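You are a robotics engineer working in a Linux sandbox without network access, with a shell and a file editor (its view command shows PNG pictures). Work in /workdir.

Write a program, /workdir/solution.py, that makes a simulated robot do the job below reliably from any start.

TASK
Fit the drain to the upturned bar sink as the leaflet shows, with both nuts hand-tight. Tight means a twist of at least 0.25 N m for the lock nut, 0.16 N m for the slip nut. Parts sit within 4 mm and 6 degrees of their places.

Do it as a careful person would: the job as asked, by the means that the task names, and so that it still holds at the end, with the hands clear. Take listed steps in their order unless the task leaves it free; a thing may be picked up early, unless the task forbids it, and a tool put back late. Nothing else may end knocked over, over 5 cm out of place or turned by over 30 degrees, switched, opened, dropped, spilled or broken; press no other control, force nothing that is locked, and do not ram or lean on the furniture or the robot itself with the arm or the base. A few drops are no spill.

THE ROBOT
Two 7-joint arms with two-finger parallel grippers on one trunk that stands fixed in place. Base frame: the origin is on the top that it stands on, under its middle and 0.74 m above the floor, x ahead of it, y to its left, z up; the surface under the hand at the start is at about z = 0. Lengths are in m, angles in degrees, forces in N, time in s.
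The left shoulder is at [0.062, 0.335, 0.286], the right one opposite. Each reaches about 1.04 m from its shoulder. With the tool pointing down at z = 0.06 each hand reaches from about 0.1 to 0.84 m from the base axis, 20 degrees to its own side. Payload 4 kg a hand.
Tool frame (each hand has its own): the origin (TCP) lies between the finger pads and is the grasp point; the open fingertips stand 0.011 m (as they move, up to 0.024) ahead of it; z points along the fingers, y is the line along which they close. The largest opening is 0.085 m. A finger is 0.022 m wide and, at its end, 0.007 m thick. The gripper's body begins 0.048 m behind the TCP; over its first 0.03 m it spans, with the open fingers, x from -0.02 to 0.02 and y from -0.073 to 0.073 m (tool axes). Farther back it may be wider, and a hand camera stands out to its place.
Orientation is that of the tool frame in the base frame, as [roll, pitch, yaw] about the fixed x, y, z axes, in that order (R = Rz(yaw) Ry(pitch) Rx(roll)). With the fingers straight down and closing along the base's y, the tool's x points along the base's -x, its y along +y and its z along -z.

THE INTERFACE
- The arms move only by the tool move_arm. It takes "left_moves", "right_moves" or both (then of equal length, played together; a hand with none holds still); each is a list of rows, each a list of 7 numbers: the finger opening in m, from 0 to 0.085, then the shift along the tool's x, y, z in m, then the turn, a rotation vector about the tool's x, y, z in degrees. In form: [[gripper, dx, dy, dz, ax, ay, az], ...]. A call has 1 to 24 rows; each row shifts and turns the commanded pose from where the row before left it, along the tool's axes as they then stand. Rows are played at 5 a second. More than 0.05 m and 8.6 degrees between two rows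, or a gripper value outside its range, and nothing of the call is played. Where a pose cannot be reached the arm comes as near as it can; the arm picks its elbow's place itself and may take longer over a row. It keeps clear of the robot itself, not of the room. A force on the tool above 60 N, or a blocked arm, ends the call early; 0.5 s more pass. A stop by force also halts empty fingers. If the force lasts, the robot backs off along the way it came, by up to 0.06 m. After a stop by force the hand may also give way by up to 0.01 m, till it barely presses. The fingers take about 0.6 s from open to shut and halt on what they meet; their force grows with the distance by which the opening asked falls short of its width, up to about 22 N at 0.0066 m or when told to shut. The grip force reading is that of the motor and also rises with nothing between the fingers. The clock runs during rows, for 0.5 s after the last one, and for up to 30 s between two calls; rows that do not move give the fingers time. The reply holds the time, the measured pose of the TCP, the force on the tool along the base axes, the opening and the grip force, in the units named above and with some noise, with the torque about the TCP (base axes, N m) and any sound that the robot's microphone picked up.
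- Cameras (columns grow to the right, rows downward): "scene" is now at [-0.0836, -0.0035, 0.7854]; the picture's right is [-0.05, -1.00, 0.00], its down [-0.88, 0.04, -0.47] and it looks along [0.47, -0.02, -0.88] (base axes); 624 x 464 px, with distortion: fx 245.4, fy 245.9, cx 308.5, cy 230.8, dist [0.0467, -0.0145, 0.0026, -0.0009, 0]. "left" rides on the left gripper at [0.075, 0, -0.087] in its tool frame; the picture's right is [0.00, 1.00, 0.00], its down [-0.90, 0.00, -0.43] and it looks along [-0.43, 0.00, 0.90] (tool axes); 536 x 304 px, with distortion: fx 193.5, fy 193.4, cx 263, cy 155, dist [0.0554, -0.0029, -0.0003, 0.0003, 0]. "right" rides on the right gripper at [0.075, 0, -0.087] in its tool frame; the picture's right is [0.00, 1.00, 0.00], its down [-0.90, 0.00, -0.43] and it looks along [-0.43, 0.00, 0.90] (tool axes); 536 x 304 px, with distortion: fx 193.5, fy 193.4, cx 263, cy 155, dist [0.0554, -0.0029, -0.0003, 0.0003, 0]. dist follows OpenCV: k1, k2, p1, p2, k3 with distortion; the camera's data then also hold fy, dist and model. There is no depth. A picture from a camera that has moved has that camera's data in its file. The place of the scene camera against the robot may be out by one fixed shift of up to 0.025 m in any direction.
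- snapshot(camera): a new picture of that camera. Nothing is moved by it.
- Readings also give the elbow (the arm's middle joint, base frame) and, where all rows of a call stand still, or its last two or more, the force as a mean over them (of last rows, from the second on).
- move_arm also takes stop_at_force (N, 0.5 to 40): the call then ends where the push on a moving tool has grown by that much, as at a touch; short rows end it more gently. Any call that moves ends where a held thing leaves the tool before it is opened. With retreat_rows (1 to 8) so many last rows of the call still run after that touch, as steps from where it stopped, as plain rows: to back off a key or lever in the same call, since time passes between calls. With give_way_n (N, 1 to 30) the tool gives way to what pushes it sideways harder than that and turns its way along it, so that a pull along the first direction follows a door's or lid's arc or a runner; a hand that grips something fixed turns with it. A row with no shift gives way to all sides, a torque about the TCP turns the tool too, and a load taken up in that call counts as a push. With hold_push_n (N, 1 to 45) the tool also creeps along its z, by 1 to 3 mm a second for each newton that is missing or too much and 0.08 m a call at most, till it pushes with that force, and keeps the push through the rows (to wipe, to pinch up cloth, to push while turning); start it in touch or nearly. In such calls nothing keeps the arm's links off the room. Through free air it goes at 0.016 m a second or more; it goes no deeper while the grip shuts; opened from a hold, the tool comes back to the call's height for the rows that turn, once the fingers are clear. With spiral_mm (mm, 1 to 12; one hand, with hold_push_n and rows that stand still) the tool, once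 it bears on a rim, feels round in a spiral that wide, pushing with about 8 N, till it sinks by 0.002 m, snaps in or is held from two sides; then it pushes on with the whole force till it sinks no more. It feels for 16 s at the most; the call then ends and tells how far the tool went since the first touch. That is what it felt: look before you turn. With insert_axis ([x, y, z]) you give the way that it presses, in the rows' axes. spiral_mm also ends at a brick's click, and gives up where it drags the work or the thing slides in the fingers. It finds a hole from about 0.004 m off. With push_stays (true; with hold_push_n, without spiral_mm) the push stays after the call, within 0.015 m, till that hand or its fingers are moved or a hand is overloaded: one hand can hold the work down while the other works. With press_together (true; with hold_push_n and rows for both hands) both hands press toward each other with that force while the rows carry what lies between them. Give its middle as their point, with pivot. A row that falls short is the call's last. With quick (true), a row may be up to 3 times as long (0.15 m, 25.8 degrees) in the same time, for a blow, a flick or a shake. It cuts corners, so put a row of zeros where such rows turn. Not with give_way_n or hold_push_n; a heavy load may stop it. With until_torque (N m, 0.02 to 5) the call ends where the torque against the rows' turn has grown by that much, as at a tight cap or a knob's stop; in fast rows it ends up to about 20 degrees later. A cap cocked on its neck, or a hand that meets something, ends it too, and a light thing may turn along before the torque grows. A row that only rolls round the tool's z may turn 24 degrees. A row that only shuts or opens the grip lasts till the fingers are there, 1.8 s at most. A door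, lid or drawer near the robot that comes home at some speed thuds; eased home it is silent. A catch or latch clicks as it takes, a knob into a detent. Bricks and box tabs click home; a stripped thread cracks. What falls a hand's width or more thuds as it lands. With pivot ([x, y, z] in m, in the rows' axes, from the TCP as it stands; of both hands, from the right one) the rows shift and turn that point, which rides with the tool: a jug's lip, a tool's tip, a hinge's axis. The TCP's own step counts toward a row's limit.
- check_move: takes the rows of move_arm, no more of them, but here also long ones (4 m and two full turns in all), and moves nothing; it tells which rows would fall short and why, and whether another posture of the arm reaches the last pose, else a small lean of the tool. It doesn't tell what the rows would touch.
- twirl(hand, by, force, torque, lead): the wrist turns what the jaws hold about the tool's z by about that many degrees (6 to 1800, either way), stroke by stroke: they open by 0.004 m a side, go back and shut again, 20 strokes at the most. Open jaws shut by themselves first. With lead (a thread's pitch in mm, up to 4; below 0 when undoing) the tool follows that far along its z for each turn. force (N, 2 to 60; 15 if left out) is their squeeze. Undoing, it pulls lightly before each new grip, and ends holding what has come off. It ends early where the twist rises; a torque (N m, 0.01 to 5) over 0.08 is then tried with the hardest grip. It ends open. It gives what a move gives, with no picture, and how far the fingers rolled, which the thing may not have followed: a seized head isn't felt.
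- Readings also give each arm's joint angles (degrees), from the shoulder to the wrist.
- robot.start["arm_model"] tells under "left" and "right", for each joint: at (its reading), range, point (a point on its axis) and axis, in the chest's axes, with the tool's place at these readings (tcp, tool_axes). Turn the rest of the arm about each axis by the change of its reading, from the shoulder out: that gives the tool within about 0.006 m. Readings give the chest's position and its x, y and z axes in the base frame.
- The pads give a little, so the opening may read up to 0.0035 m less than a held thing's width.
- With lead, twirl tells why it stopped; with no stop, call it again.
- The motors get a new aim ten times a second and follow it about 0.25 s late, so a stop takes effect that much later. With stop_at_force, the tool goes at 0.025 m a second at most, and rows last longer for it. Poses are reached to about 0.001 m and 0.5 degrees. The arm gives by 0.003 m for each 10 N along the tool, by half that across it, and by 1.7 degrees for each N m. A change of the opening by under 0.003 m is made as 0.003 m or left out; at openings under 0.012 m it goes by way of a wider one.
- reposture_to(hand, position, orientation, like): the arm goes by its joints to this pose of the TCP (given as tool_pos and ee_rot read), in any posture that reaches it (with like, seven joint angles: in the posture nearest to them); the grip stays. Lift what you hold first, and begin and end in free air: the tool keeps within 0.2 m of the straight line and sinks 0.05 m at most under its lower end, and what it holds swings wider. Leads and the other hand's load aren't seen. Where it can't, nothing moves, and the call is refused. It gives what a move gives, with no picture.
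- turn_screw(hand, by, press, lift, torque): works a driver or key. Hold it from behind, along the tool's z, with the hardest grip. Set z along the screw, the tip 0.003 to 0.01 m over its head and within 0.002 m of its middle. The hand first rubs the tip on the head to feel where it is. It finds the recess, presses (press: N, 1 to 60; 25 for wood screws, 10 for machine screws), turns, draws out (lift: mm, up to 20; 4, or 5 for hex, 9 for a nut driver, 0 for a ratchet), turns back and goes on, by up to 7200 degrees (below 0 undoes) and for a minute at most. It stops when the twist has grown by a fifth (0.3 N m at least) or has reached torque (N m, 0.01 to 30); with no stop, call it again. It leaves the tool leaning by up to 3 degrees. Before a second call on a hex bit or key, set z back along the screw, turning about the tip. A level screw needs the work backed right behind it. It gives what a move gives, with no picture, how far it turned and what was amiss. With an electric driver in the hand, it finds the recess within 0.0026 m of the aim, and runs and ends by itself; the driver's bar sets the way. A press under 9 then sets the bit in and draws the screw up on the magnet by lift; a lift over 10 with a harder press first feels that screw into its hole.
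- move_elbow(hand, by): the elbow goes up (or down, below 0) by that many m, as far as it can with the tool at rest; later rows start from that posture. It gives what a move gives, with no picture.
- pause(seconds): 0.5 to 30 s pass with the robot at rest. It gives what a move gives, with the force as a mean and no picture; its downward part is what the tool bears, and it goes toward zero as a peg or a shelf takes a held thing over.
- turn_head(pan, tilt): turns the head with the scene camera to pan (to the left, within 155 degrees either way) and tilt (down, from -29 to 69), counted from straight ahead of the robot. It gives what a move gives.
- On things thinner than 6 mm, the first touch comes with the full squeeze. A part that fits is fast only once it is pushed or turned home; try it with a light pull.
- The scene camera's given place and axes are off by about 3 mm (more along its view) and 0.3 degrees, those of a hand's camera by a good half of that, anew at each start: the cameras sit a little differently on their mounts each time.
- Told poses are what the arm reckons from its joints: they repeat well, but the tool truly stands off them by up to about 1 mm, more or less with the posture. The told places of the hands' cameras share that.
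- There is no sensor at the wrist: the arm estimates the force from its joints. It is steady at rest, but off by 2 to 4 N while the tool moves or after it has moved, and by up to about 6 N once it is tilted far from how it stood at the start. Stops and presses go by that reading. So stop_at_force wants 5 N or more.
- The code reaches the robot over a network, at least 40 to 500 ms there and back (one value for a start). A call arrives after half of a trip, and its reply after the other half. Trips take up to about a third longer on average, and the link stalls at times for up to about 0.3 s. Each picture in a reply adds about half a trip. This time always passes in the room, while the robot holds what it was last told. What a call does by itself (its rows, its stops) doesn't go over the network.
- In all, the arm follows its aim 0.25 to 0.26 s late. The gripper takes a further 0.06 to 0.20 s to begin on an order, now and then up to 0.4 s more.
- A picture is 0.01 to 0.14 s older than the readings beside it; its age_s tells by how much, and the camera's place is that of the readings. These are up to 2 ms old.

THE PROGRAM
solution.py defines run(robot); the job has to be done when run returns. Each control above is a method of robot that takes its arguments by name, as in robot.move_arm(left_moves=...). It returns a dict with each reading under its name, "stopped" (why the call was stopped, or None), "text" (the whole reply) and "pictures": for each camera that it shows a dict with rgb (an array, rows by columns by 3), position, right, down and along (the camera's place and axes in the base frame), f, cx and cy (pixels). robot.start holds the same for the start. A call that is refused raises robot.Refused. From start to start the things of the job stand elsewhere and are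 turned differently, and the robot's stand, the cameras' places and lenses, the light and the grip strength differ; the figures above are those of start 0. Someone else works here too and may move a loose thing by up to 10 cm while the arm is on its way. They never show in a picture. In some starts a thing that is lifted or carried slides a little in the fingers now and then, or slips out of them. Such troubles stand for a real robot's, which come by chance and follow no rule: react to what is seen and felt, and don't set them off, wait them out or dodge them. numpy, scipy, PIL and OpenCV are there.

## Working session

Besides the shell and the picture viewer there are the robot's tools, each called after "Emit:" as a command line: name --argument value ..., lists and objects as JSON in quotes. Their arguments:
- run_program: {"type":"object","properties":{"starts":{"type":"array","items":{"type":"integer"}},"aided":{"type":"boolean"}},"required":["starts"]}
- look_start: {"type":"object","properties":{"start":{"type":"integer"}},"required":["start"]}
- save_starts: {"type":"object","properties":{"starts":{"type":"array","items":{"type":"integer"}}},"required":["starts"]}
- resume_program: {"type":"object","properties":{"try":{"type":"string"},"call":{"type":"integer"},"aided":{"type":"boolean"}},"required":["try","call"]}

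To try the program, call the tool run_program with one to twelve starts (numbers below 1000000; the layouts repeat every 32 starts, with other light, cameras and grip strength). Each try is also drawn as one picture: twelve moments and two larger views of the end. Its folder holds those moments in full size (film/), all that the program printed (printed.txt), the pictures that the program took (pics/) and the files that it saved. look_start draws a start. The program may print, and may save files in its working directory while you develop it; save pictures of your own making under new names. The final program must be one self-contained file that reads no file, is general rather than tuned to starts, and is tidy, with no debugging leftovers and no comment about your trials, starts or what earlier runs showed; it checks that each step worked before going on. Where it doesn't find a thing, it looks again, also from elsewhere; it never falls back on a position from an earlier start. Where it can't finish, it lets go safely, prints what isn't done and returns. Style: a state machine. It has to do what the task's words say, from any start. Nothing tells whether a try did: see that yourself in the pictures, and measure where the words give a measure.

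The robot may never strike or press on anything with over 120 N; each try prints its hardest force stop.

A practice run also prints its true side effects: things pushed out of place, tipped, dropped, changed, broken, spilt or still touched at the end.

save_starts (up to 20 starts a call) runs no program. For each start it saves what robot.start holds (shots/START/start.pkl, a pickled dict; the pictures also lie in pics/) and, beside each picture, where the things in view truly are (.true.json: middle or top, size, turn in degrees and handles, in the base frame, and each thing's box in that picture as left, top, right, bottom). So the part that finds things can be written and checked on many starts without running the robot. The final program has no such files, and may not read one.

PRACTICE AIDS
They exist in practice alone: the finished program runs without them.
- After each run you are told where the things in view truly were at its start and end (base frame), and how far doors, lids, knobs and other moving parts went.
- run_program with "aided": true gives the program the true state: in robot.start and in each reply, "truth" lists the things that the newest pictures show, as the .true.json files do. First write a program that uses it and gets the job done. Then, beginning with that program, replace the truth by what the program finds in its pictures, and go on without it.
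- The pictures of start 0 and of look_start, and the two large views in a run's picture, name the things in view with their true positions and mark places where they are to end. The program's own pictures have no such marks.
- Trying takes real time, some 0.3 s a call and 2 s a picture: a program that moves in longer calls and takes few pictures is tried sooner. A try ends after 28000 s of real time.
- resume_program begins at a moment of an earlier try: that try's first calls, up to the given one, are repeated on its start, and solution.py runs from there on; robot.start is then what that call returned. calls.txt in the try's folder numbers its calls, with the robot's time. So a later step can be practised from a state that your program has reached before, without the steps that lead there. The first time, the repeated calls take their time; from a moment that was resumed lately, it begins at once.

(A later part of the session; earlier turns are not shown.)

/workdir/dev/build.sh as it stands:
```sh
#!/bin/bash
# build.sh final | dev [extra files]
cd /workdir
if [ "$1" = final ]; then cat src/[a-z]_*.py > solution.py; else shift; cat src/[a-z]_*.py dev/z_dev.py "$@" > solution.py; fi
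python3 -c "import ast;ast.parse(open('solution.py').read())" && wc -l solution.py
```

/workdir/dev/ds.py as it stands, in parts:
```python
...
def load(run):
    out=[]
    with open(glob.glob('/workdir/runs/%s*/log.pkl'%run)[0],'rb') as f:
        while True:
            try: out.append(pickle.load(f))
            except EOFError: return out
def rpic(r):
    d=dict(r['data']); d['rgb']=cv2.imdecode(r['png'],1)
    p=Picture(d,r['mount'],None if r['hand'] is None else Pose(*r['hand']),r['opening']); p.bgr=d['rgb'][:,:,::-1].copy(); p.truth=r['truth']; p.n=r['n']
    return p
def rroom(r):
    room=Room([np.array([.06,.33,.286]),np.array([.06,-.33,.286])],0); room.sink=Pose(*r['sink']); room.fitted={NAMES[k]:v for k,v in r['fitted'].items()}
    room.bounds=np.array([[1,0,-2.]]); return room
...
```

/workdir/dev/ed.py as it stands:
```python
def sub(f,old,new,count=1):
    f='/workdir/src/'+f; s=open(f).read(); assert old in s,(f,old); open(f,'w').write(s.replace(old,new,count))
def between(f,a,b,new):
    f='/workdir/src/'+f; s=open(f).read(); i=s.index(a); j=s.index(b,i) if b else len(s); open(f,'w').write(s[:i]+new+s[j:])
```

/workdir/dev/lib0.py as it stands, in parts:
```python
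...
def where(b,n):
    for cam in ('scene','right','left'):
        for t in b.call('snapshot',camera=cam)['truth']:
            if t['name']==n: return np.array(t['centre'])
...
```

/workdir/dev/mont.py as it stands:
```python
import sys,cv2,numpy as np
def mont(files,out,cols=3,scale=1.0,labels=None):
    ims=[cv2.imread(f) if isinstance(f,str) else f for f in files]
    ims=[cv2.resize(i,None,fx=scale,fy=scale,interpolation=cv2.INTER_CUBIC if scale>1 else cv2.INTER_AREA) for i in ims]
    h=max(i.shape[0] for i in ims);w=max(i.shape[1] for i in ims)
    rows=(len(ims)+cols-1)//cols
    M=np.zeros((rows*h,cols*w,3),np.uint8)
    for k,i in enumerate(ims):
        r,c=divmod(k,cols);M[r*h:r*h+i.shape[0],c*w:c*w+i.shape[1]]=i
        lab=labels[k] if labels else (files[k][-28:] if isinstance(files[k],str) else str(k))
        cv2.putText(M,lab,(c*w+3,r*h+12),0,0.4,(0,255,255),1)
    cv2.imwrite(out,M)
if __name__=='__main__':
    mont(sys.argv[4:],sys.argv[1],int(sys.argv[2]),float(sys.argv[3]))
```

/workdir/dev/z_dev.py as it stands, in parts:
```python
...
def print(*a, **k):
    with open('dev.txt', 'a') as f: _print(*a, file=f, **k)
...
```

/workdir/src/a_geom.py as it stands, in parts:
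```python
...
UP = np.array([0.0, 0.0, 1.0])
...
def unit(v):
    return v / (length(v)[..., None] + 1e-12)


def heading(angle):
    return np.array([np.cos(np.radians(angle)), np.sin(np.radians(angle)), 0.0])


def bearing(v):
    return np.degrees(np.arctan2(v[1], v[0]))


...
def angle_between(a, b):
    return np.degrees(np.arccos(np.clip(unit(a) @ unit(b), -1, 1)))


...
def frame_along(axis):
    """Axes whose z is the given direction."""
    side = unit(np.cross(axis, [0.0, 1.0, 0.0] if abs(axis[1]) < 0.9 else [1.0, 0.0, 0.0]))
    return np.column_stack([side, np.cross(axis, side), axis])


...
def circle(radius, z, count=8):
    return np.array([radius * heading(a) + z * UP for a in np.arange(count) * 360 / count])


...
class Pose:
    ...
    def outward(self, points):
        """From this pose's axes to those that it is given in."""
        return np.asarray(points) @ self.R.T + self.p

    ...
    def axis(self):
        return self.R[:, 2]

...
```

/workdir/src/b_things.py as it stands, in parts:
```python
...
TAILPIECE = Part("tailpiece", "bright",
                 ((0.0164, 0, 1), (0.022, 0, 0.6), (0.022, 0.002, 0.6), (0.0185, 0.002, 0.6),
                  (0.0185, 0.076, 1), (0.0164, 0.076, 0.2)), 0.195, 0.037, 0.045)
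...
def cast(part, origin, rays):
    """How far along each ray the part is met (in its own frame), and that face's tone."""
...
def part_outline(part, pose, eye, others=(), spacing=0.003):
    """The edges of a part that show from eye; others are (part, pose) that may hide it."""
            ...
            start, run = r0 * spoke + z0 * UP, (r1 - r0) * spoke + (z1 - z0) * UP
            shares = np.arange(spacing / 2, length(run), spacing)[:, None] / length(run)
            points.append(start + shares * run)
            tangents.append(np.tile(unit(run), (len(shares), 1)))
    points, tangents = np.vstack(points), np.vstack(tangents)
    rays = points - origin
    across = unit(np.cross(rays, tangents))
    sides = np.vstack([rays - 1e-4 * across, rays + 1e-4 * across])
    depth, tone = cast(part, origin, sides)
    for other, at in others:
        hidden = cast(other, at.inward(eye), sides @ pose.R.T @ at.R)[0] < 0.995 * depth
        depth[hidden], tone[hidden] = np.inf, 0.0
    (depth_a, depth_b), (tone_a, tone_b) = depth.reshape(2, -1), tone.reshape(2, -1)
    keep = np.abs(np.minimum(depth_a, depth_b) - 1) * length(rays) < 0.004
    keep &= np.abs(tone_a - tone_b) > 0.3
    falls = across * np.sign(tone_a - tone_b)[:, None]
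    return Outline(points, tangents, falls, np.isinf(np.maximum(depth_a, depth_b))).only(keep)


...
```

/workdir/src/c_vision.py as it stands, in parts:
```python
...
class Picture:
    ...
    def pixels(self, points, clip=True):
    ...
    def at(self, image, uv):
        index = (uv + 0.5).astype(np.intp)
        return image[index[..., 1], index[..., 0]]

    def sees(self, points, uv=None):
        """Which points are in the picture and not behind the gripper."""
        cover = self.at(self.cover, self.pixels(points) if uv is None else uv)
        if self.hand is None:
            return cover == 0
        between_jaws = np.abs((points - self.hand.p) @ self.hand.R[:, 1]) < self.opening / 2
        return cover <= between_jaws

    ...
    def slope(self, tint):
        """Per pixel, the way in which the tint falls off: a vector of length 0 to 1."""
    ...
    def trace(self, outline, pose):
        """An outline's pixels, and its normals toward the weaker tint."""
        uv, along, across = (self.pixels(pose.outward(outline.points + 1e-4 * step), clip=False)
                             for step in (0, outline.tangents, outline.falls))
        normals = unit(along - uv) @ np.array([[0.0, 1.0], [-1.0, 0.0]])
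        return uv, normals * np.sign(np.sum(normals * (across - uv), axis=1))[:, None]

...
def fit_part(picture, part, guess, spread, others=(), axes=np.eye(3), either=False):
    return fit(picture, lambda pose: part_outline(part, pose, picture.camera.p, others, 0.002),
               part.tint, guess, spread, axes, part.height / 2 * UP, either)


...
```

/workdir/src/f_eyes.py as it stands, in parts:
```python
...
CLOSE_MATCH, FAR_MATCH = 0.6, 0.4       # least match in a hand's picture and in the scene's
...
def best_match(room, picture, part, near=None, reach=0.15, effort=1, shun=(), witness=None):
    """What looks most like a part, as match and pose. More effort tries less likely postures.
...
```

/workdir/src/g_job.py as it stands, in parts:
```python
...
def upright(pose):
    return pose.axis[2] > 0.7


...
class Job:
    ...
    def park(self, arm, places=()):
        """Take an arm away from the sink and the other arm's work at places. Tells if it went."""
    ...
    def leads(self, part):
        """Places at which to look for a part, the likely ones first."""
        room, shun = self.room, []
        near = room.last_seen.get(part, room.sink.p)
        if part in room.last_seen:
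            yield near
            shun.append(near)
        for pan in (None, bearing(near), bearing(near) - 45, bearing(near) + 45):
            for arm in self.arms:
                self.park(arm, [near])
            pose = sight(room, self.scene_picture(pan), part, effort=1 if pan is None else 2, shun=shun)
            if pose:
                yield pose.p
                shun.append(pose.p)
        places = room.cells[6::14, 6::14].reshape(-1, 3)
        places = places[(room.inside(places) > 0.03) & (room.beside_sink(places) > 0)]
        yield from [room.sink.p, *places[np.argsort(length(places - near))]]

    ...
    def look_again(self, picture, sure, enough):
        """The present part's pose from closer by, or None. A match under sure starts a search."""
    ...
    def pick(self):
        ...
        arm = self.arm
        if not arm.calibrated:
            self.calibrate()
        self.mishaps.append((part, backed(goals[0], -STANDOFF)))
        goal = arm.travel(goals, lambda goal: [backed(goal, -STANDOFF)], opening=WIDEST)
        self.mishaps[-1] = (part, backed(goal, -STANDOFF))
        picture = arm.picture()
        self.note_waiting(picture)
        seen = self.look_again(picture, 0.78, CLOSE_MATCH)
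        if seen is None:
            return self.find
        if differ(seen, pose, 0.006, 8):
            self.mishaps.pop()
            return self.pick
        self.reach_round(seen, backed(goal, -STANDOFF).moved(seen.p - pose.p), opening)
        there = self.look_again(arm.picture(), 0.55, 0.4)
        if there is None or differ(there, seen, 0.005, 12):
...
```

View /workdir/dev/m.png

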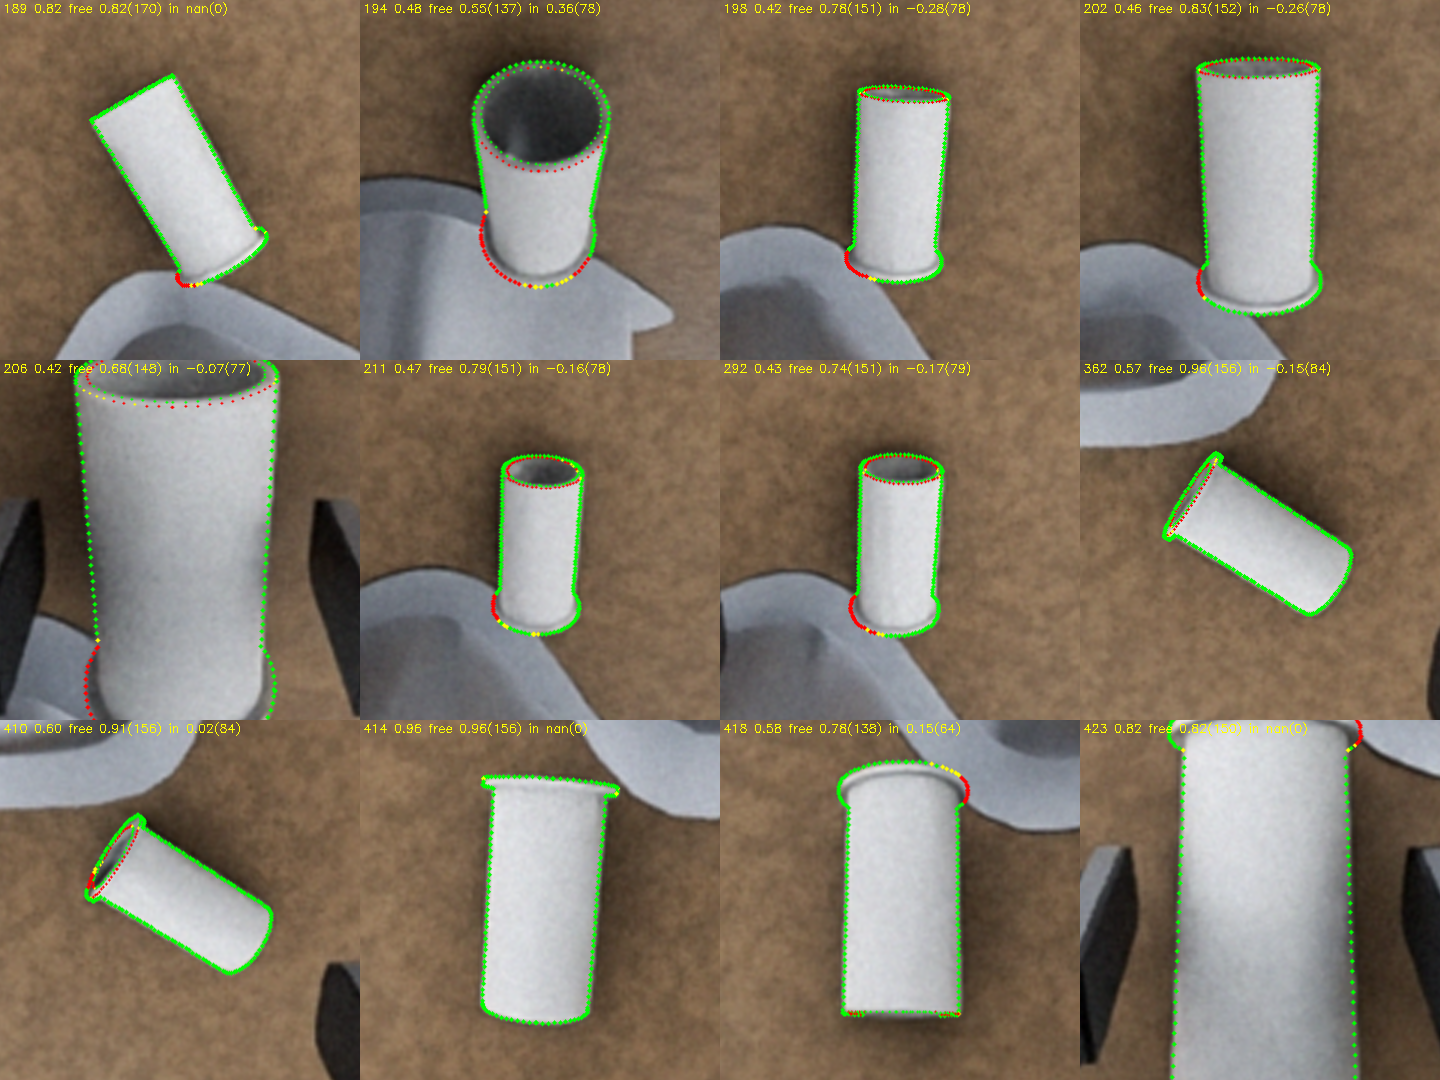

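```bash
cd /workdir/dev; python3 - <<'E'
from ed import *
sub('b_things','''    depth, tone = cast(part, origin, sides)
    for other''','''    depth, tone = cast(part, origin, sides)
    if abs(pose.axis[2]) < 0.5:     # on its side, its wall catches the light instead of its ends
        tone = np.where(tone > 0.5, 1.6 - tone, tone)
    for other''')
E
cat > t.py <<'E'
from ds import *
for run in ('036','037','038'):
  for r in load(run):
    t=r['truth'].get('tailpiece')
    if r['hand'] is None or not t or not 60<t['tilt']<120 or r['load']: continue
    p=rpic(r); room=rroom(r); room.lifted.add(TAILPIECE); room.fitted.pop(TAILPIECE,None)
    if not p.sees(np.array([t['centre']]))[0]: continue
    m,pose=best_match(room,p,TAILPIECE,np.array(t['centre']),0.2,3)
    print(run,r['n'],r['state'],'%.2f'%m, pose and (np.round(1000*(pose.outward(.038*UP)-t['centre']),1), round(angle_between(pose.axis,UP)),round(bearing(pose.axis))),t['tilt'])
E
export OMP_NUM_THREADS=1 OPENBLAS_NUM_THREADS=1; time python3 t.py; sed -n '/^6[2-3][0-9]/p' ../runs/038_start12/calls.txt | cut -c1-220 | head -24
```

```text
620 1350.9 s turn_head
621 1351.1 s snapshot
622 1357.6 s check_move
623 1360.7 s move_arm
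624 1362.0 s move_arm
625 1363.0 s move_arm
626 1363.3 s check_move
627 1367.1 s move_arm
628 1368.0 s move_arm
629 1368.4 s check_move
630 1370.8 s move_arm
631 1371.8 s move_arm
632 1372.1 s check_move
633 1376.6 s move_arm
634 1380.6 s move_arm
635 1382.9 s reposture_to
636 1384.0 s move_arm
637 1384.2 s snapshot
638 1396.2 s check_move
639 1399.7 s move_armTraceback (most recent call last):
  File "<stdin>", line 2, in <module>
  File "/workdir/dev/ed.py", line 2, in sub
    f='/workdir/src/'+f; s=open(f).read(); assert old in s,(f,old); open(f,'w').write(s.replace(old,new,count))
                           ~~~~^^^
FileNotFoundError: [Errno 2] No such file or directory: '/workdir/src/b_things'
Traceback (most recent call last):
  File "/workdir/dev/t.py", line 3, in <module>
    for r in load(run):
             ~~~~^^^^^
  File "/workdir/dev/ds.py", line 37, in load
    with open(glob.glob('/workdir/runs/%s*/log.pkl'%run)[0],'rb') as f:
              ~~~~~~~~~~~~~~~~~~~~~~~~~~~~~~~~~~~~~~~~~~^^^
IndexError: list index out of range

real	0m0.406s
user	0m0.387s
sys	0m0.008s
```

```bash
cd /workdir/dev; python3 - <<'E'
from ed import *
sub('b_things.py','''    depth, tone = cast(part, origin, sides)
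    for other''','''    depth, tone = cast(part, origin, sides)
    if abs(pose.axis[2]) < 0.5:     # on its side, its wall catches the light instead of its ends
        tone = np.where(tone > 0.5, 1.6 - tone, tone)
    for other''')
E
ls ../runs | tail -8; sed -i "s/for run in ('036','037','038')/for run in [r for r in RUNS if r[:3]>='036']/" t.py
export OMP_NUM_THREADS=1 OPENBLAS_NUM_THREADS=1; time python3 t.py;  grep -n -A3 -B12 'fell short' ../runs/038_start12/dev.txt | cut -c1-250
```

```text
035_start16
035_start17
035_start18
035_start19
035_start20
036_start12
037_start12
038_start12
037_start12 46 find 0.81 (array([1.1, 0.6, 1. ]), 90, 67) 92
037_start12 50 pick 0.40 (array([ 13.8, -27.8,   1. ]), 90, -11) 92
037_start12 54 find 0.72 (array([ 1.3,  0.9, 10.9]), 63, -114) 92
037_start12 60 pick 0.74 (array([1. , 1.5, 0.1]), 92, -116) 92
037_start12 64 pick 0.74 (array([1. , 1.5, 0.7]), 92, -116) 92
037_start12 68 pick 0.65 (array([ 2.2, -0.1,  0. ]), 91, -119) 92
037_start12 287 pick 0.69 (array([ 3.7, -1.9, -1. ]), 86, -18) 92
037_start12 291 find 0.82 (array([-0.4, -1. ,  1. ]), 90, 160) 92
037_start12 295 pick 0.68 (array([-2.3, -0.6,  1. ]), 90, 163) 92
037_start12 299 find 0.66 (array([-0.4, -0.5,  0.3]), 95, 163) 92
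037_start12 305 check 0.65 (array([-1.5, -0.8,  1. ]), 90, 163) 92
037_start12 309 find 0.64 (array([-1.5, -0.6,  1. ]), 90, 163) 92
037_start12 315 check 0.64 (array([-1.6, -0.6,  1. ]), 90, 163) 92
037_start12 319 pick 0.17 (array([ 66.7, -60.3,  33. ]), 65, 62) 92
037_start12 323 find 0.67 (array([-2.5, -0.4,  1. ]), 90, 163) 92
037_start12 337 find 0.90 (array([-0.2, -0.8,  1. ]), 90, 164) 92
037_start12 341 pick 0.92 (array([ 0. , -0.4,  1. ]), 90, 163) 92
037_start12 347 pick 0.76 (array([ 1.3, -1. ,  1. ]), 90, 163) 92
037_start12 433 check 0.64 (array([-10.1,   0.7,  22.3]), 40, -177) 92
037_start12 437 find 0.73 (array([-4.6, -1.2, -2.3]), 83, -165) 92
037_start12 453 pick 0.52 (array([169.,  30., 128.]), 90, 29) 92
037_start12 457 find 0.65 (array([3.4, 1. , 1. ]), 90, 15) 92
037_start12 495 check 0.59 (array([5.9, 2. , 1. ]), 90, 15) 92
037_start12 499 find 0.67 (array([3.8, 1.6, 1. ]), 90, 15) 92
037_start12 514 find 0.71 (array([ 9.9, -4.7, 15. ]), 65, -151) 92
037_start12 525 pick 0.93 (array([-0.4, -0. ,  1. ]), 90, 15) 92
037_start12 530 pick 0.87 (array([ 0.2, -0.1,  1. ]), 90, 15) 92
037_start12 534 pick 0.71 (array([0.8, 0.4, 1. ]), 90, 15) 92
038_start12 46 find 0.78 (array([ 0.6, -0. ,  1. ]), 90, 129) 92
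038_start12 51 pick 0.91 (array([ 0.6, -0. ,  1. ]), 90, 129) 92
038_start12 55 pick 0.72 (array([ 1.2, -2.2, -1.2]), 84, -48) 92
038_start12 93 find 0.68 (array([ 6. , -5.3, 15.8]), 52, 86) 92
038_start12 102 pick 0.69 (array([-19.9, 116.5, 128. ]), 90, -180) 92
038_start12 106 pick 0.67 (array([-42.4, 116.1, 128. ]), 90, 0) 92
038_start12 110 pick 0.73 (array([-19.1, 115.4, 128. ]), 90, 0) 92
038_start12 115 pick 0.68 (array([-0.5, -0.6,  1. ]), 90, 101) 92
038_start12 120 pick 0.59 (array([ 0. , -1.2,  1. ]), 90, 102) 92
038_start12 189 find 0.79 (array([-0. ,  0.3,  1.6]), 91, -33) 92
038_start12 194 pick 0.59 (array([-0.4, -1.3,  1. ]), 90, -30) 92
038_start12 198 find 0.72 (array([-0.4,  1.4,  8.3]), 64, 146) 92
038_start12 202 pick 0.58 (array([0.3, 0.4, 1. ]), 90, -33) 92
038_start12 206 pick 0.41 (array([-11.6,  -9. ,  22.3]), 40, -179) 92
038_start12 211 find 0.60 (array([-1.1,  1.3,  1.9]), 84, 148) 92
038_start12 226 find 0.00 None 92
038_start12 292 find 0.54 (array([-0.7,  1.2,  2.5]), 84, 148) 92
038_start12 362 find 0.83 (array([-1.5,  1.8,  2. ]), 94, 149) 92
038_start12 410 find 0.75 (array([0.4, 1.9, 7. ]), 68, -29) 92
038_start12 414 pick 0.94 (array([-0. ,  0.8,  1. ]), 90, -33) 92
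038_start12 418 pick 0.72 (array([-0.4,  0.9, -0.8]), 94, -33) 92
038_start12 423 pick 0.78 (array([-0.1,  1.2,  1. ]), 90, -33) 92
200-     >> check all short: row 4, 5, 6, 7 (row 4: the arm would meet the other arm; short by 0.01 m and 0.0 degrees; another posture of the arm reaches the last pose)
201-     >> check all short: row 4, 5, 6, 7 (row 4: the arm would meet the other arm; short by 0.01 m and 0.0 degrees; another posture of the arm reaches the last pose)
202-     >> check uld fall short: row 3, 4 (row 3: the arm would meet the other arm; short by 0.043 m and 0.0 degrees; another posture of the arm reaches the last pose)
203-     >> check all short: row 4, 5, 6, 7 (row 4: the arm would meet the other arm; short by 0.01 m and 0.0 degrees; another posture of the arm reaches the last pose)
204-     >> check all short: row 4, 5, 6, 7 (row 4: the arm would meet the other arm; short by 0.01 m and 0.0 degrees; another posture of the arm reaches the last pose)
205-    354 best_match tailpiece e1 0.45 at [478.4, -226.4, 0.0] tilt 0 err [-18.6, -6.4, 17.0] (true tilt 92)
206-    357 left travel [0.301 0.395 0.38 ] yaw 15 lean 0 q [-5, -9, 8, 101, 1, 88, -2]
207-    361 right travel [ 0.478 -0.208  0.181] yaw 90 lean 10 q [5, 24, -6, 102, -9, 52, 86]
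208-    362 best_match tailpiece e3 0.60 at [467.9, -200.9, 16.3] tilt 68 err [1.4, 1.7, 9.8] (true tilt 92)
209-    365 left travel [0.456 0.224 0.38 ] yaw -15 lean 0 q [11, 13, -5, 78, 1, 89, -1]
210-    368 right travel [ 0.277 -0.455  0.38 ] yaw -30 lean 0 q [-10, -10, 17, 102, 3, 88, -4]
211-    370 best_match tailpiece e2 0.47 at [793.9, 238.0, 22.0] tilt 90 err [300.6, 420.1, 1.0] (true tilt 92)
212:Setback: the left arm was stopped: the arm fell short.
213-== recover [tailpiece] call 373 t=1362
214-== find [tailpiece] call 374 t=1363
215:Setback: the left arm was stopped: the arm fell short.
216-== recover [tailpiece] call 376 t=1367
217-== find [tailpiece] call 377 t=1368
218-    380 left travel [0.415 0.535 0.38 ] yaw 30 lean 0 q [-21, 13, 12, 78, -3, 89, 3]
real	7m46.119s
user	7m30.521s
sys	0m12.088s
```

```bash
cd /workdir/dev; cat > t.py <<'E'
from ds import *
ims=[];lab=[]
CASES={('038',n):-33 for n in (194,198,202,206,211,362,410,418)}
CASES.update({('038',55):129,('038',93):101,('038',120):102,('037',54):67,('037',60):67,('037',68):64,('037',437):15,('037',514):15})
for run in('037','038'):
  for r in load(run):
    if (run,r['n']) in CASES:
        ax=unit(heading(CASES[run,r['n']])-0.047*UP)
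        p=rpic(r); t=r['truth'].get('tailpiece'); room=rroom(r)
        g=Pose(np.array(t['centre'])-0.038*ax,frame_along(ax))
        m,pose=fit_part(p,TAILPIECE,g,(0.002,0.002,0.0003,0.3,0.3,4))
        o=part_outline(TAILPIECE,pose,p.camera.p,(),0.002)
        uv,n=p.trace(o,pose); uv=np.clip(uv,0,p.size-1)
        a=np.where(o.free,np.sum(p.at(p.slope('bright'),uv)*n,1),np.sum(p.at(p.slope('light'),uv)*n,1))
        s=3; im=cv2.resize(p.bgr,None,fx=s,fy=s,interpolation=cv2.INTER_CUBIC)
        for q,v,f in zip((uv+.5)*s-.5,a,o.free):
            cv2.circle(im,tuple(int(x) for x in q),2 if f else 1,(0,255,0) if v>.5 else (0,255,255) if v>0 else (0,0,255),-1)
        c=p.pixels(np.array(t['centre']))
        ims.append(cv2.getRectSubPix(im,(360,360),tuple(float(v) for v in c*s))); lab.append('%d %.2f free %.2f(%d) in %.2f(%d)'%(r['n'],m,a[o.free].mean(),o.free.sum(),a[~o.free].sum()/max(1,(~o.free).sum()),(~o.free).sum()))
mont(ims,'m.png',4,1,lab)
E
python3 t.py
```

```text
(no output)
```

View /workdir/dev/m.png

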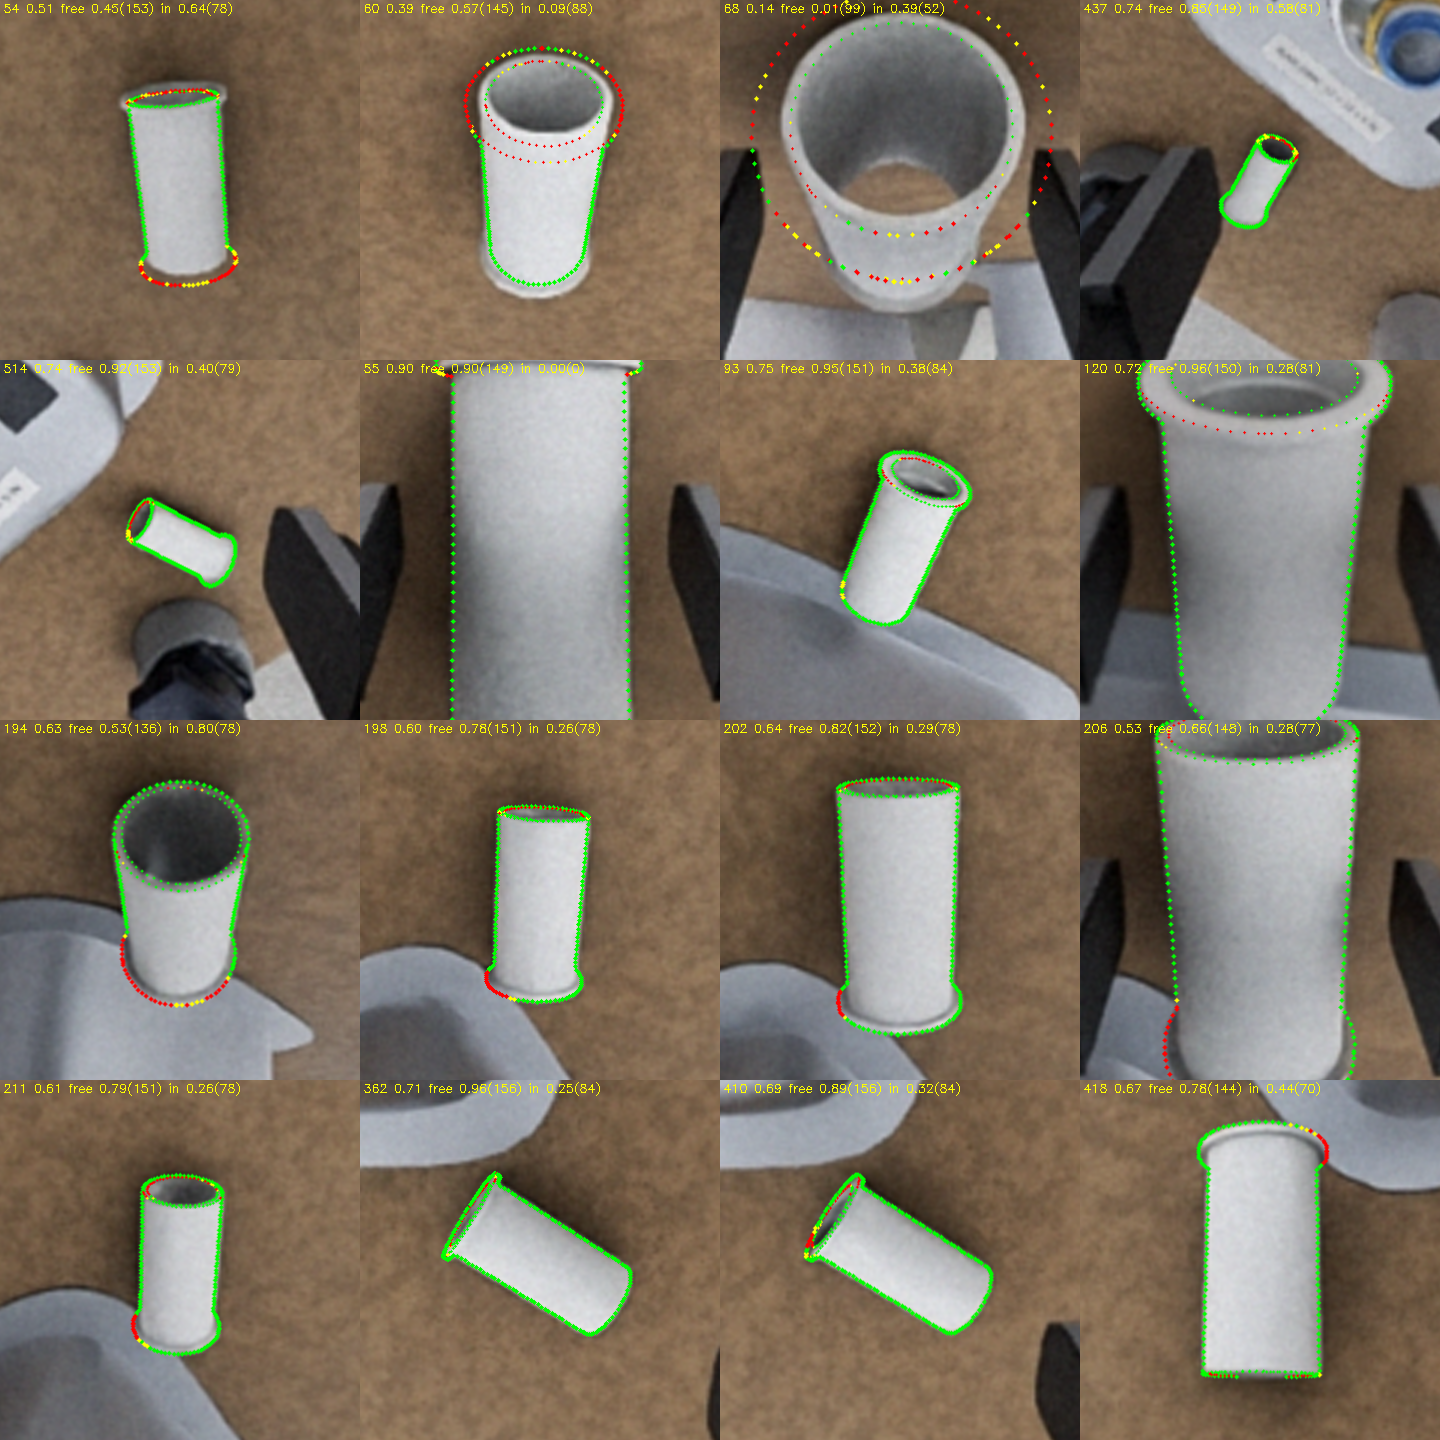

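```bash
cd /workdir/dev; python3 - <<'E'
from ed import *
sub('b_things.py','''    if abs(pose.axis[2]) < 0.5:     # on its side, its wall catches the light instead of its ends
        tone = np.where(tone > 0.5, 1.6 - tone, tone)
''','''    if abs(pose.axis[2]) < 0.7:     # on its side, its faces are lit differently
        tone = np.ceil(tone)
''')
E
cat > t.py <<'E'
from ds import *
from multiprocessing import Pool
def one(a):
    run,r=a; t=r['truth'].get('tailpiece')
    p=rpic(r); room=rroom(r); room.fitted.pop(TAILPIECE,None)
    if not p.sees(np.array([t['centre']]))[0]: return
    m,pose=best_match(room,p,TAILPIECE,np.array(t['centre']),0.06,3)
    return ' '.join(map(str,(run,r['n'],r['state'],'%.2f'%m, pose and (np.round(1000*(pose.outward(.038*UP)-t['centre']),1).tolist(), round(angle_between(pose.axis,UP)),round(bearing(pose.axis))),t['tilt'])))
jobs=[(run,r) for run in ('037','038') for r in load(run) if r['hand'] is not None and (t:=r['truth'].get('tailpiece')) and 60<t['tilt']<120 and not r['load']]
for s in Pool(2).map(one,jobs):
    if s: print(s)
E
export OMP_NUM_THREADS=1 OPENBLAS_NUM_THREADS=1; time python3 t.py
```

```text
037 46 find 0.84 ([0.7, 1.2, 1.0], 90, -114) 92
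037 50 pick 0.51 ([-38.9, -26.2, 1.0], 90, -169) 92
037 54 find 0.92 ([0.4, 0.6, 1.0], 90, -116) 92
037 60 pick 0.95 ([0.7, 0.7, 1.0], 90, -116) 92
037 64 pick 0.88 ([1.3, -0.2, 1.0], 90, -118) 92
037 68 pick 0.57 ([2.2, -0.2, 0.0], 91, -119) 92
037 287 pick 0.88 ([0.8, -1.6, 1.0], 90, -17) 92
037 291 find 0.94 ([3.0, -1.7, 1.0], 90, -19) 92
037 295 pick 0.93 ([-1.1, -0.9, 1.0], 90, 163) 92
037 299 find 0.92 ([-1.1, -1.1, 1.0], 90, 161) 92
037 305 check 0.94 ([-4.0, -0.8, 3.5], 90, 163) 92
037 309 find 0.93 ([-0.8, -0.8, 1.0], 90, 163) 92
037 315 check 0.94 ([-1.2, -0.6, 1.0], 90, 163) 92
037 319 pick 0.00 None 92
037 323 find 0.92 ([-1.7, -0.5, 1.0], 90, 163) 92
037 337 find 0.90 ([-0.2, -0.8, 1.0], 90, 164) 92
037 341 pick 0.92 ([0.0, -0.4, 1.0], 90, 163) 92
037 347 pick 0.76 ([1.3, -1.0, 1.0], 90, 163) 92
037 433 check 0.78 ([-27.0, -8.2, 1.0], 90, 17) 92
037 437 find 0.83 ([-2.2, -0.3, 1.0], 90, -164) 92
037 453 pick 0.70 ([-0.2, 0.0, 1.0], 91, -167) 92
037 457 find 0.83 ([-0.4, -0.7, 15.0], 65, 8) 92
037 495 check 0.66 ([-32.0, -8.1, 1.0], 90, -165) 92
037 499 find 0.66 ([-22.5, -5.5, 1.0], 90, -164) 92
037 514 find 0.89 ([-0.7, 0.0, 1.0], 90, -165) 92
037 525 pick 0.93 ([-0.4, -0.0, 1.0], 90, 15) 92
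037 530 pick 0.87 ([0.2, -0.1, 1.0], 90, 15) 92
037 534 pick 0.71 ([0.8, 0.4, 1.0], 90, 15) 92
038 46 find 0.94 ([0.8, -0.3, 1.0], 90, 129) 92
038 51 pick 0.91 ([0.6, -0.0, 1.0], 90, 129) 92
038 55 pick 0.72 ([1.2, -2.2, -1.2], 84, -48) 92
038 93 find 0.89 ([0.8, -0.2, 1.0], 90, 101) 92
038 102 pick 0.87 ([1.1, -3.8, 10.9], 61, 98) 92
038 106 pick 0.73 ([-1.3, 7.5, 1.0], 90, 102) 92
038 110 pick 0.87 ([0.5, -4.0, 12.1], 62, 100) 92
038 115 pick 0.93 ([-0.3, -1.1, 1.0], 90, 101) 92
038 120 pick 0.92 ([-0.3, -0.3, -0.8], 92, 101) 92
038 189 find 0.78 ([-0.2, 0.6, 1.0], 90, -33) 92
038 194 pick 0.76 ([0.7, -1.4, 0.0], 87, -31) 92
038 198 find 0.76 ([1.1, 0.3, 9.7], 69, -31) 92
038 202 pick 0.81 ([-0.4, 0.9, 1.0], 90, -33) 92
038 206 pick 0.65 ([-0.3, 0.8, 1.0], 90, -33) 92
038 211 find 0.80 ([7.8, -4.3, 13.0], 71, -31) 92
038 226 find 0.00 None 92
038 292 find 0.76 ([6.1, -3.0, 11.9], 69, -32) 92
038 362 find 0.90 ([-0.7, 1.2, 1.0], 90, -33) 92
038 410 find 0.81 ([-0.9, 1.5, 1.0], 90, -33) 92
038 414 pick 0.94 ([-0.0, 0.8, 1.0], 90, -33) 92
038 418 pick 0.74 ([-0.9, 1.2, 1.0], 90, -33) 92
038 423 pick 0.78 ([-0.1, 1.2, 1.0], 90, -33) 92
real	0m24.681s
user	0m48.418s
sys	0m0.160s
```

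```bash
cd /workdir/dev; python3 - <<'E'
from ed import *
sub('g_job.py','''        seen = self.look_again(picture, 0.78, CLOSE_MATCH)''','''        seen = self.look_again(picture, 0.78 if upright(pose) else 0.9, CLOSE_MATCH)''')
E
ls ../runs/038_start12; ls ../runs/038_start12/film | head -20; grep -n '^62[0-9]' ../runs/038_start12/calls.txt | head -3; sed -n 196,222p ../runs/038_start12/dev.txt | cut -c1-200
```

```text
calls.txt
dev.txt
film
film.png
log.pkl
pics
printed.txt
solution.py
00_533s.png
01_574s.png
02_638s.png
03_749s.png
04_880s.png
05_956s.png
06_1008s.png
07_1125s.png
08_1236s.png
09_1351s.png
10_1406s.png
11_1595s.png
620:620 1350.9 s turn_head
621:621 1351.1 s snapshot
622:622 1357.6 s check_move
    338 left travel [0.415 0.535 0.38 ] yaw 30 lean 0 q [-35, 13, -6, 78, 2, 89, -2]
    343 right travel [0.195 0.337 0.179] yaw 120 lean 25 q [62, 47, -16, 67, -8, 51, 53]
    344 best_match tailpiece e3 0.48 at [240.5, 350.8, 22.0] tilt 90 err [-268.5, 606.9, 1.0] (true tilt 92)
    348 left travel [0.456 0.224 0.38 ] yaw -15 lean 0 q [11, 14, -5, 78, 1, 89, -1]
     >> check all short: row 4, 5, 6, 7 (row 4: the arm would meet the other arm; short by 0.01 m and 0.0 degrees; another posture of the arm reaches the last pose)
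     >> check all short: row 4, 5, 6, 7 (row 4: the arm would meet the other arm; short by 0.01 m and 0.0 degrees; another posture of the arm reaches the last pose)
     >> check uld fall short: row 3, 4 (row 3: the arm would meet the other arm; short by 0.043 m and 0.0 degrees; another posture of the arm reaches the last pose)
     >> check all short: row 4, 5, 6, 7 (row 4: the arm would meet the other arm; short by 0.01 m and 0.0 degrees; another posture of the arm reaches the last pose)
     >> check all short: row 4, 5, 6, 7 (row 4: the arm would meet the other arm; short by 0.01 m and 0.0 degrees; another posture of the arm reaches the last pose)
    354 best_match tailpiece e1 0.45 at [478.4, -226.4, 0.0] tilt 0 err [-18.6, -6.4, 17.0] (true tilt 92)
    357 left travel [0.301 0.395 0.38 ] yaw 15 lean 0 q [-5, -9, 8, 101, 1, 88, -2]
    361 right travel [ 0.478 -0.208  0.181] yaw 90 lean 10 q [5, 24, -6, 102, -9, 52, 86]
    362 best_match tailpiece e3 0.60 at [467.9, -200.9, 16.3] tilt 68 err [1.4, 1.7, 9.8] (true tilt 92)
    365 left travel [0.456 0.224 0.38 ] yaw -15 lean 0 q [11, 13, -5, 78, 1, 89, -1]
    368 right travel [ 0.277 -0.455  0.38 ] yaw -30 lean 0 q [-10, -10, 17, 102, 3, 88, -4]
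    370 best_match tailpiece e2 0.47 at [793.9, 238.0, 22.0] tilt 90 err [300.6, 420.1, 1.0] (true tilt 92)
Setback: the left arm was stopped: the arm fell short.
== recover [tailpiece] call 373 t=1362
== find [tailpiece] call 374 t=1363
Setback: the left arm was stopped: the arm fell short.
== recover [tailpiece] call 376 t=1367
== find [tailpiece] call 377 t=1368
    380 left travel [0.415 0.535 0.38 ] yaw 30 lean 0 q [-21, 13, 12, 78, -3, 89, 3]
    385 right travel [0.195 0.337 0.179] yaw 120 lean 25 q [63, 47, -15, 67, -10, 51, 54]
    386 best_match tailpiece e3 0.55 at [196.0, 260.1, 24.6] tilt 97 err [-314.8, 515.2, -0.7] (true tilt 92)
    389 left travel [0.456 0.224 0.38 ] yaw -15 lean 0 q [9, 14, -8, 77, 2, 89, -2]
     >> check all short: row 4, 5, 6, 7 (row 4: the arm would meet the other arm; short by 0.01 m and 0.0 degrees; another posture of the arm reaches the last pose)
```

```bash
cd /workdir/dev; python3 - <<'E'
from ed import *
sub('g_job.py','''            for arm in self.arms:
                self.park(arm, [near])''','''            for arm in (self.arm, self.arm.other):
                self.park(arm, [near])''')
E
cd ..; dev/build.sh dev; cat dev/ev.sh
```

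```text
1963 solution.py
#!/bin/bash
# ev.sh run : the notable events of a run
for d in /workdir/runs/$1*; do echo "--- $(basename $d)"; f=$d/dev.txt; [ -f $f ] || f=$d/printed.txt
sed -e "s/'stops so far[^']*', //" $f | grep -E "Setback|SLIDE|not in its|nowhere|does not|DROP|Traceback|Error|limit|blocked|heard|fell short|feel_toward True left \[[^]]*, -?[0-9]{2,}\.[0-9]\]|Not done|== (set_aside|press_ring)" | grep -v "heard: thud', 'stopped" | cut -c1-${W:-140} | head -${N:-30}; done
```

Emit:
run_program --starts '[21,22,23,24,25,26]' --aided true

```text
start 21: the program ran to its end; ended at 775 s after 450 calls; force stops 0; side effects: none; picture: runs/039_start21/film.png
truly, at the start (base frame, m): rubber gasket middle [0.227, 0.36, 0.02], turned -105.0 degrees; friction ring middle [0.192, 0.228, 0.019], turned -105.0 degrees; lock shell middle [0.201, -0.279, 0.021], turned -86.0 degrees; tailpiece washer middle [0.569, -0.429, 0.006], turned 125.0 degrees; flanged tailpiece middle [0.503, -0.349, 0.038], turned -39.0 degrees; lock nut middle [0.533, -0.248, 0.005], turned -97.0 degrees; slip nut middle [0.332, -0.292, 0.008], turned 15.0 degrees; bar sink middle [0.36, -0.03, 0.097], turned -90.0 degrees; drain leaflet middle [0.475, 0.346, 0.133], turned -90.0 degrees
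truly, at the end (base frame, m): rubber gasket middle [0.36, -0.03, 0.129], turned -106.0 degrees; friction ring middle [0.36, -0.03, 0.131], turned -106.0 degrees; lock shell middle [0.359, -0.03, 0.153], turned -86.0 degrees; flanged tailpiece middle [0.359, -0.029, 0.233], turned -39.0 degrees; lock nut middle [0.359, -0.03, 0.178], turned -106.0 degrees; slip nut middle [0.359, -0.03, 0.193], turned 16.0 degrees; drain leaflet middle [0.475, 0.346, 0.133], turned -90.0 degrees; seal rest middle [0.21, 0.294, 0.009], turned -105.0 degrees
The drain is fitted and both nuts are tight.

start 22: the program ran to its end; ended at 562 s after 324 calls; force stops 0; side effects: none; picture: runs/039_start22/film.png
truly, at the start (base frame, m): rubber gasket middle [0.245, 0.391, 0.02], turned -78.0 degrees; friction ring middle [0.273, 0.258, 0.019], turned -78.0 degrees; lock shell middle [0.304, -0.265, 0.021], turned -21.0 degrees; tailpiece washer middle [0.206, -0.396, 0.006], turned -20.0 degrees; flanged tailpiece middle [0.217, -0.505, 0.038], turned -86.0 degrees; lock nut middle [0.52, -0.31, 0.005], turned -15.0 degrees; slip nut middle [0.113, -0.176, 0.008], turned 115.0 degrees; bar sink middle [0.36, -0.03, 0.097], turned -90.0 degrees
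truly, at the end (base frame, m): rubber gasket middle [0.359, -0.031, 0.129], turned -79.0 degrees; friction ring middle [0.359, -0.03, 0.131], turned -68.0 degrees; lock shell middle [0.36, -0.03, 0.153], turned -21.0 degrees; tailpiece washer middle [0.206, -0.396, 0.006], turned -20.0 degrees; flanged tailpiece middle [0.217, -0.505, 0.038], turned -86.0 degrees; lock nut middle [0.36, -0.03, 0.178], turned 5.0 degrees; slip nut middle [0.113, -0.176, 0.008], turned 115.0 degrees; drain leaflet middle [0.514, 0.353, 0.133], turned -95.0 degrees; seal rest middle [0.259, 0.324, 0.009], turned -78.0 degrees
Setback: neither hand can get to where it is needed.
Setback: neither hand can get to where it is needed.
Setback: neither hand can get to where it is needed.
Setback: neither hand can get to where it is needed.
Setback: neither hand can get to where it is needed.
Setback: neither hand can get to where it is needed.
Setback: neither hand can get to where it is needed.
Setback: neither hand can get to where it is needed.
Setback: neither hand can get to where it is needed.
Setback: neither hand can get to where it is needed.
Setback: neither hand can get to where it is needed.
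Not done: the tailpiece washer is not fitted.
Not done: the tailpiece is not fitted.
Not done: the slip nut is not fitted.

start 23: the program ran to its end; ended at 779 s after 463 calls; force stops 0; side effects: none; picture: runs/039_start23/film.png
truly, at the start (base frame, m): rubber gasket middle [0.202, 0.356, 0.02], turned -58.0 degrees; friction ring middle [0.274, 0.241, 0.019], turned -58.0 degrees; lock shell middle [0.255, -0.339, 0.021], turned 170.0 degrees; tailpiece washer middle [0.429, -0.34, 0.006], turned 9.0 degrees; flanged tailpiece middle [0.264, -0.481, 0.038], turned -13.0 degrees; lock nut middle [0.634, -0.208, 0.005], turned 20.0 degrees; slip nut middle [0.371, -0.489, 0.008], turned 62.0 degrees; bar sink middle [0.36, -0.03, 0.097], turned -90.0 degrees; sink clip carton middle [0.68, -0.51, 0.04], turned -97.0 degrees
truly, at the end (base frame, m): rubber gasket middle [0.358, -0.03, 0.129], turned -64.0 degrees; friction ring middle [0.357, -0.031, 0.131], turned -66.0 degrees; lock shell middle [0.357, -0.031, 0.153], turned 168.0 degrees; tailpiece washer middle [0.357, -0.031, 0.196], turned 9.0 degrees; flanged tailpiece middle [0.357, -0.031, 0.233], turned -18.0 degrees; lock nut middle [0.357, -0.031, 0.178], turned 29.0 degrees; slip nut middle [0.357, -0.031, 0.193], turned 67.0 degrees; drain leaflet middle [0.476, 0.368, 0.133], turned -91.0 degrees
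Setback: the lock nut slipped out of the jaws.
The lock nut is not in its place.
Setback: the tailpiece slipped out of the jaws.
The drain is fitted and both nuts are tight.

start 24: the program ran to its end; ended at 940 s after 462 calls; force stops 0; side effects: none; picture: runs/039_start24/film.png
truly, at the start (base frame, m): rubber gasket middle [0.69, -0.381, 0.02], turned 145.0 degrees; friction ring middle [0.578, -0.303, 0.019], turned 145.0 degrees; lock shell middle [0.117, -0.071, 0.021], turned 32.0 degrees; tailpiece washer middle [0.262, 0.043, 0.006], turned 179.0 degrees; flanged tailpiece middle [0.097, 0.073, 0.038], turned -99.0 degrees; lock nut middle [0.436, 0.014, 0.005], turned -137.0 degrees; slip nut middle [0.354, 0.128, 0.008], turned 112.0 degrees; bar sink middle [0.29, -0.233, 0.097], turned 135.0 degrees; drain leaflet middle [0.452, -0.635, 0.133], turned 119.0 degrees; seal rest middle [0.634, -0.342, 0.009], turned 145.0 degrees
truly, at the end (base frame, m): rubber gasket middle [0.29, -0.234, 0.129], turned 136.0 degrees; friction ring middle [0.291, -0.233, 0.131], turned 147.0 degrees; lock shell middle [0.291, -0.233, 0.153], turned 88.0 degrees; flanged tailpiece middle [0.291, -0.233, 0.233], turned -102.0 degrees; lock nut middle [0.291, -0.233, 0.178], turned -158.0 degrees; slip nut middle [0.291, -0.233, 0.193], turned 55.0 degrees; sink clip carton middle [-0.276, -0.12, 0.04], turned 128.0 degrees
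The drain is fitted and both nuts are tight.

start 25: the program ran to its end; ended at 975 s after 463 calls; force stops 0; side effects: none; picture: runs/039_start25/film.png
truly, at the start (base frame, m): rubber gasket middle [0.229, 0.337, 0.02], turned -83.0 degrees; friction ring middle [0.245, 0.202, 0.019], turned -83.0 degrees; lock shell middle [0.209, -0.298, 0.021], turned -13.0 degrees; tailpiece washer middle [0.268, -0.428, 0.006], turned 67.0 degrees; flanged tailpiece middle [0.486, -0.306, 0.038], turned -5.0 degrees; lock nut middle [0.396, -0.281, 0.005], turned -117.0 degrees; slip nut middle [0.361, -0.413, 0.008], turned 152.0 degrees; bar sink middle [0.36, -0.03, 0.097], turned -90.0 degrees; sink clip carton middle [0.68, -0.51, 0.04], turned -97.0 degrees
truly, at the end (base frame, m): rubber gasket middle [0.358, -0.03, 0.129], turned -77.0 degrees; friction ring middle [0.359, -0.03, 0.131], turned -78.0 degrees; lock shell middle [0.358, -0.031, 0.153], turned -16.0 degrees; tailpiece washer middle [0.358, -0.031, 0.196], turned 67.0 degrees; flanged tailpiece middle [0.358, -0.031, 0.233], turned -6.0 degrees; lock nut middle [0.358, -0.031, 0.178], turned -138.0 degrees; slip nut middle [0.358, -0.031, 0.193], turned 153.0 degrees; seal rest middle [0.237, 0.27, 0.009], turned -83.0 degrees
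The drain is fitted and both nuts are tight.

start 26: the program ran to its end; ended at 794 s after 456 calls; force stops 1, the hardest at 67 N; side effects: none; picture: runs/039_start26/film.png
truly, at the start (base frame, m): rubber gasket middle [0.255, 0.373, 0.02], turned -98.0 degrees; friction ring middle [0.236, 0.238, 0.019], turned -98.0 degrees; lock shell middle [0.319, -0.303, 0.021], turned -64.0 degrees; tailpiece washer middle [0.203, -0.415, 0.006], turned -81.0 degrees; flanged tailpiece middle [0.125, -0.24, 0.038], turned 65.0 degrees; lock nut middle [0.555, -0.257, 0.005], turned 168.0 degrees; slip nut middle [0.393, -0.482, 0.008], turned -133.0 degrees; bar sink middle [0.36, -0.03, 0.097], turned -90.0 degrees; sink clip carton middle [0.68, -0.51, 0.04], turned -97.0 degrees
truly, at the end (base frame, m): rubber gasket middle [0.354, -0.045, 0.129], turned -99.0 degrees; friction ring middle [0.354, -0.046, 0.131], turned -98.0 degrees; lock shell middle [0.354, -0.046, 0.153], turned -71.0 degrees; tailpiece washer middle [0.354, -0.046, 0.196], turned -90.0 degrees; flanged tailpiece middle [0.354, -0.046, 0.233], turned 60.0 degrees; lock nut middle [0.354, -0.046, 0.178], turned 145.0 degrees; slip nut middle [0.354, -0.046, 0.193], turned -129.0 degrees; drain leaflet middle [0.552, 0.349, 0.133], turned -154.0 degrees; seal rest middle [0.246, 0.306, 0.009], turned -98.0 degrees
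Setback: the left arm was stopped: stopped in row 14 (left hand): the force on the tool pa
Setback: the slip nut slipped out of the jaws.
The drain is fitted and both nuts are tight.
```

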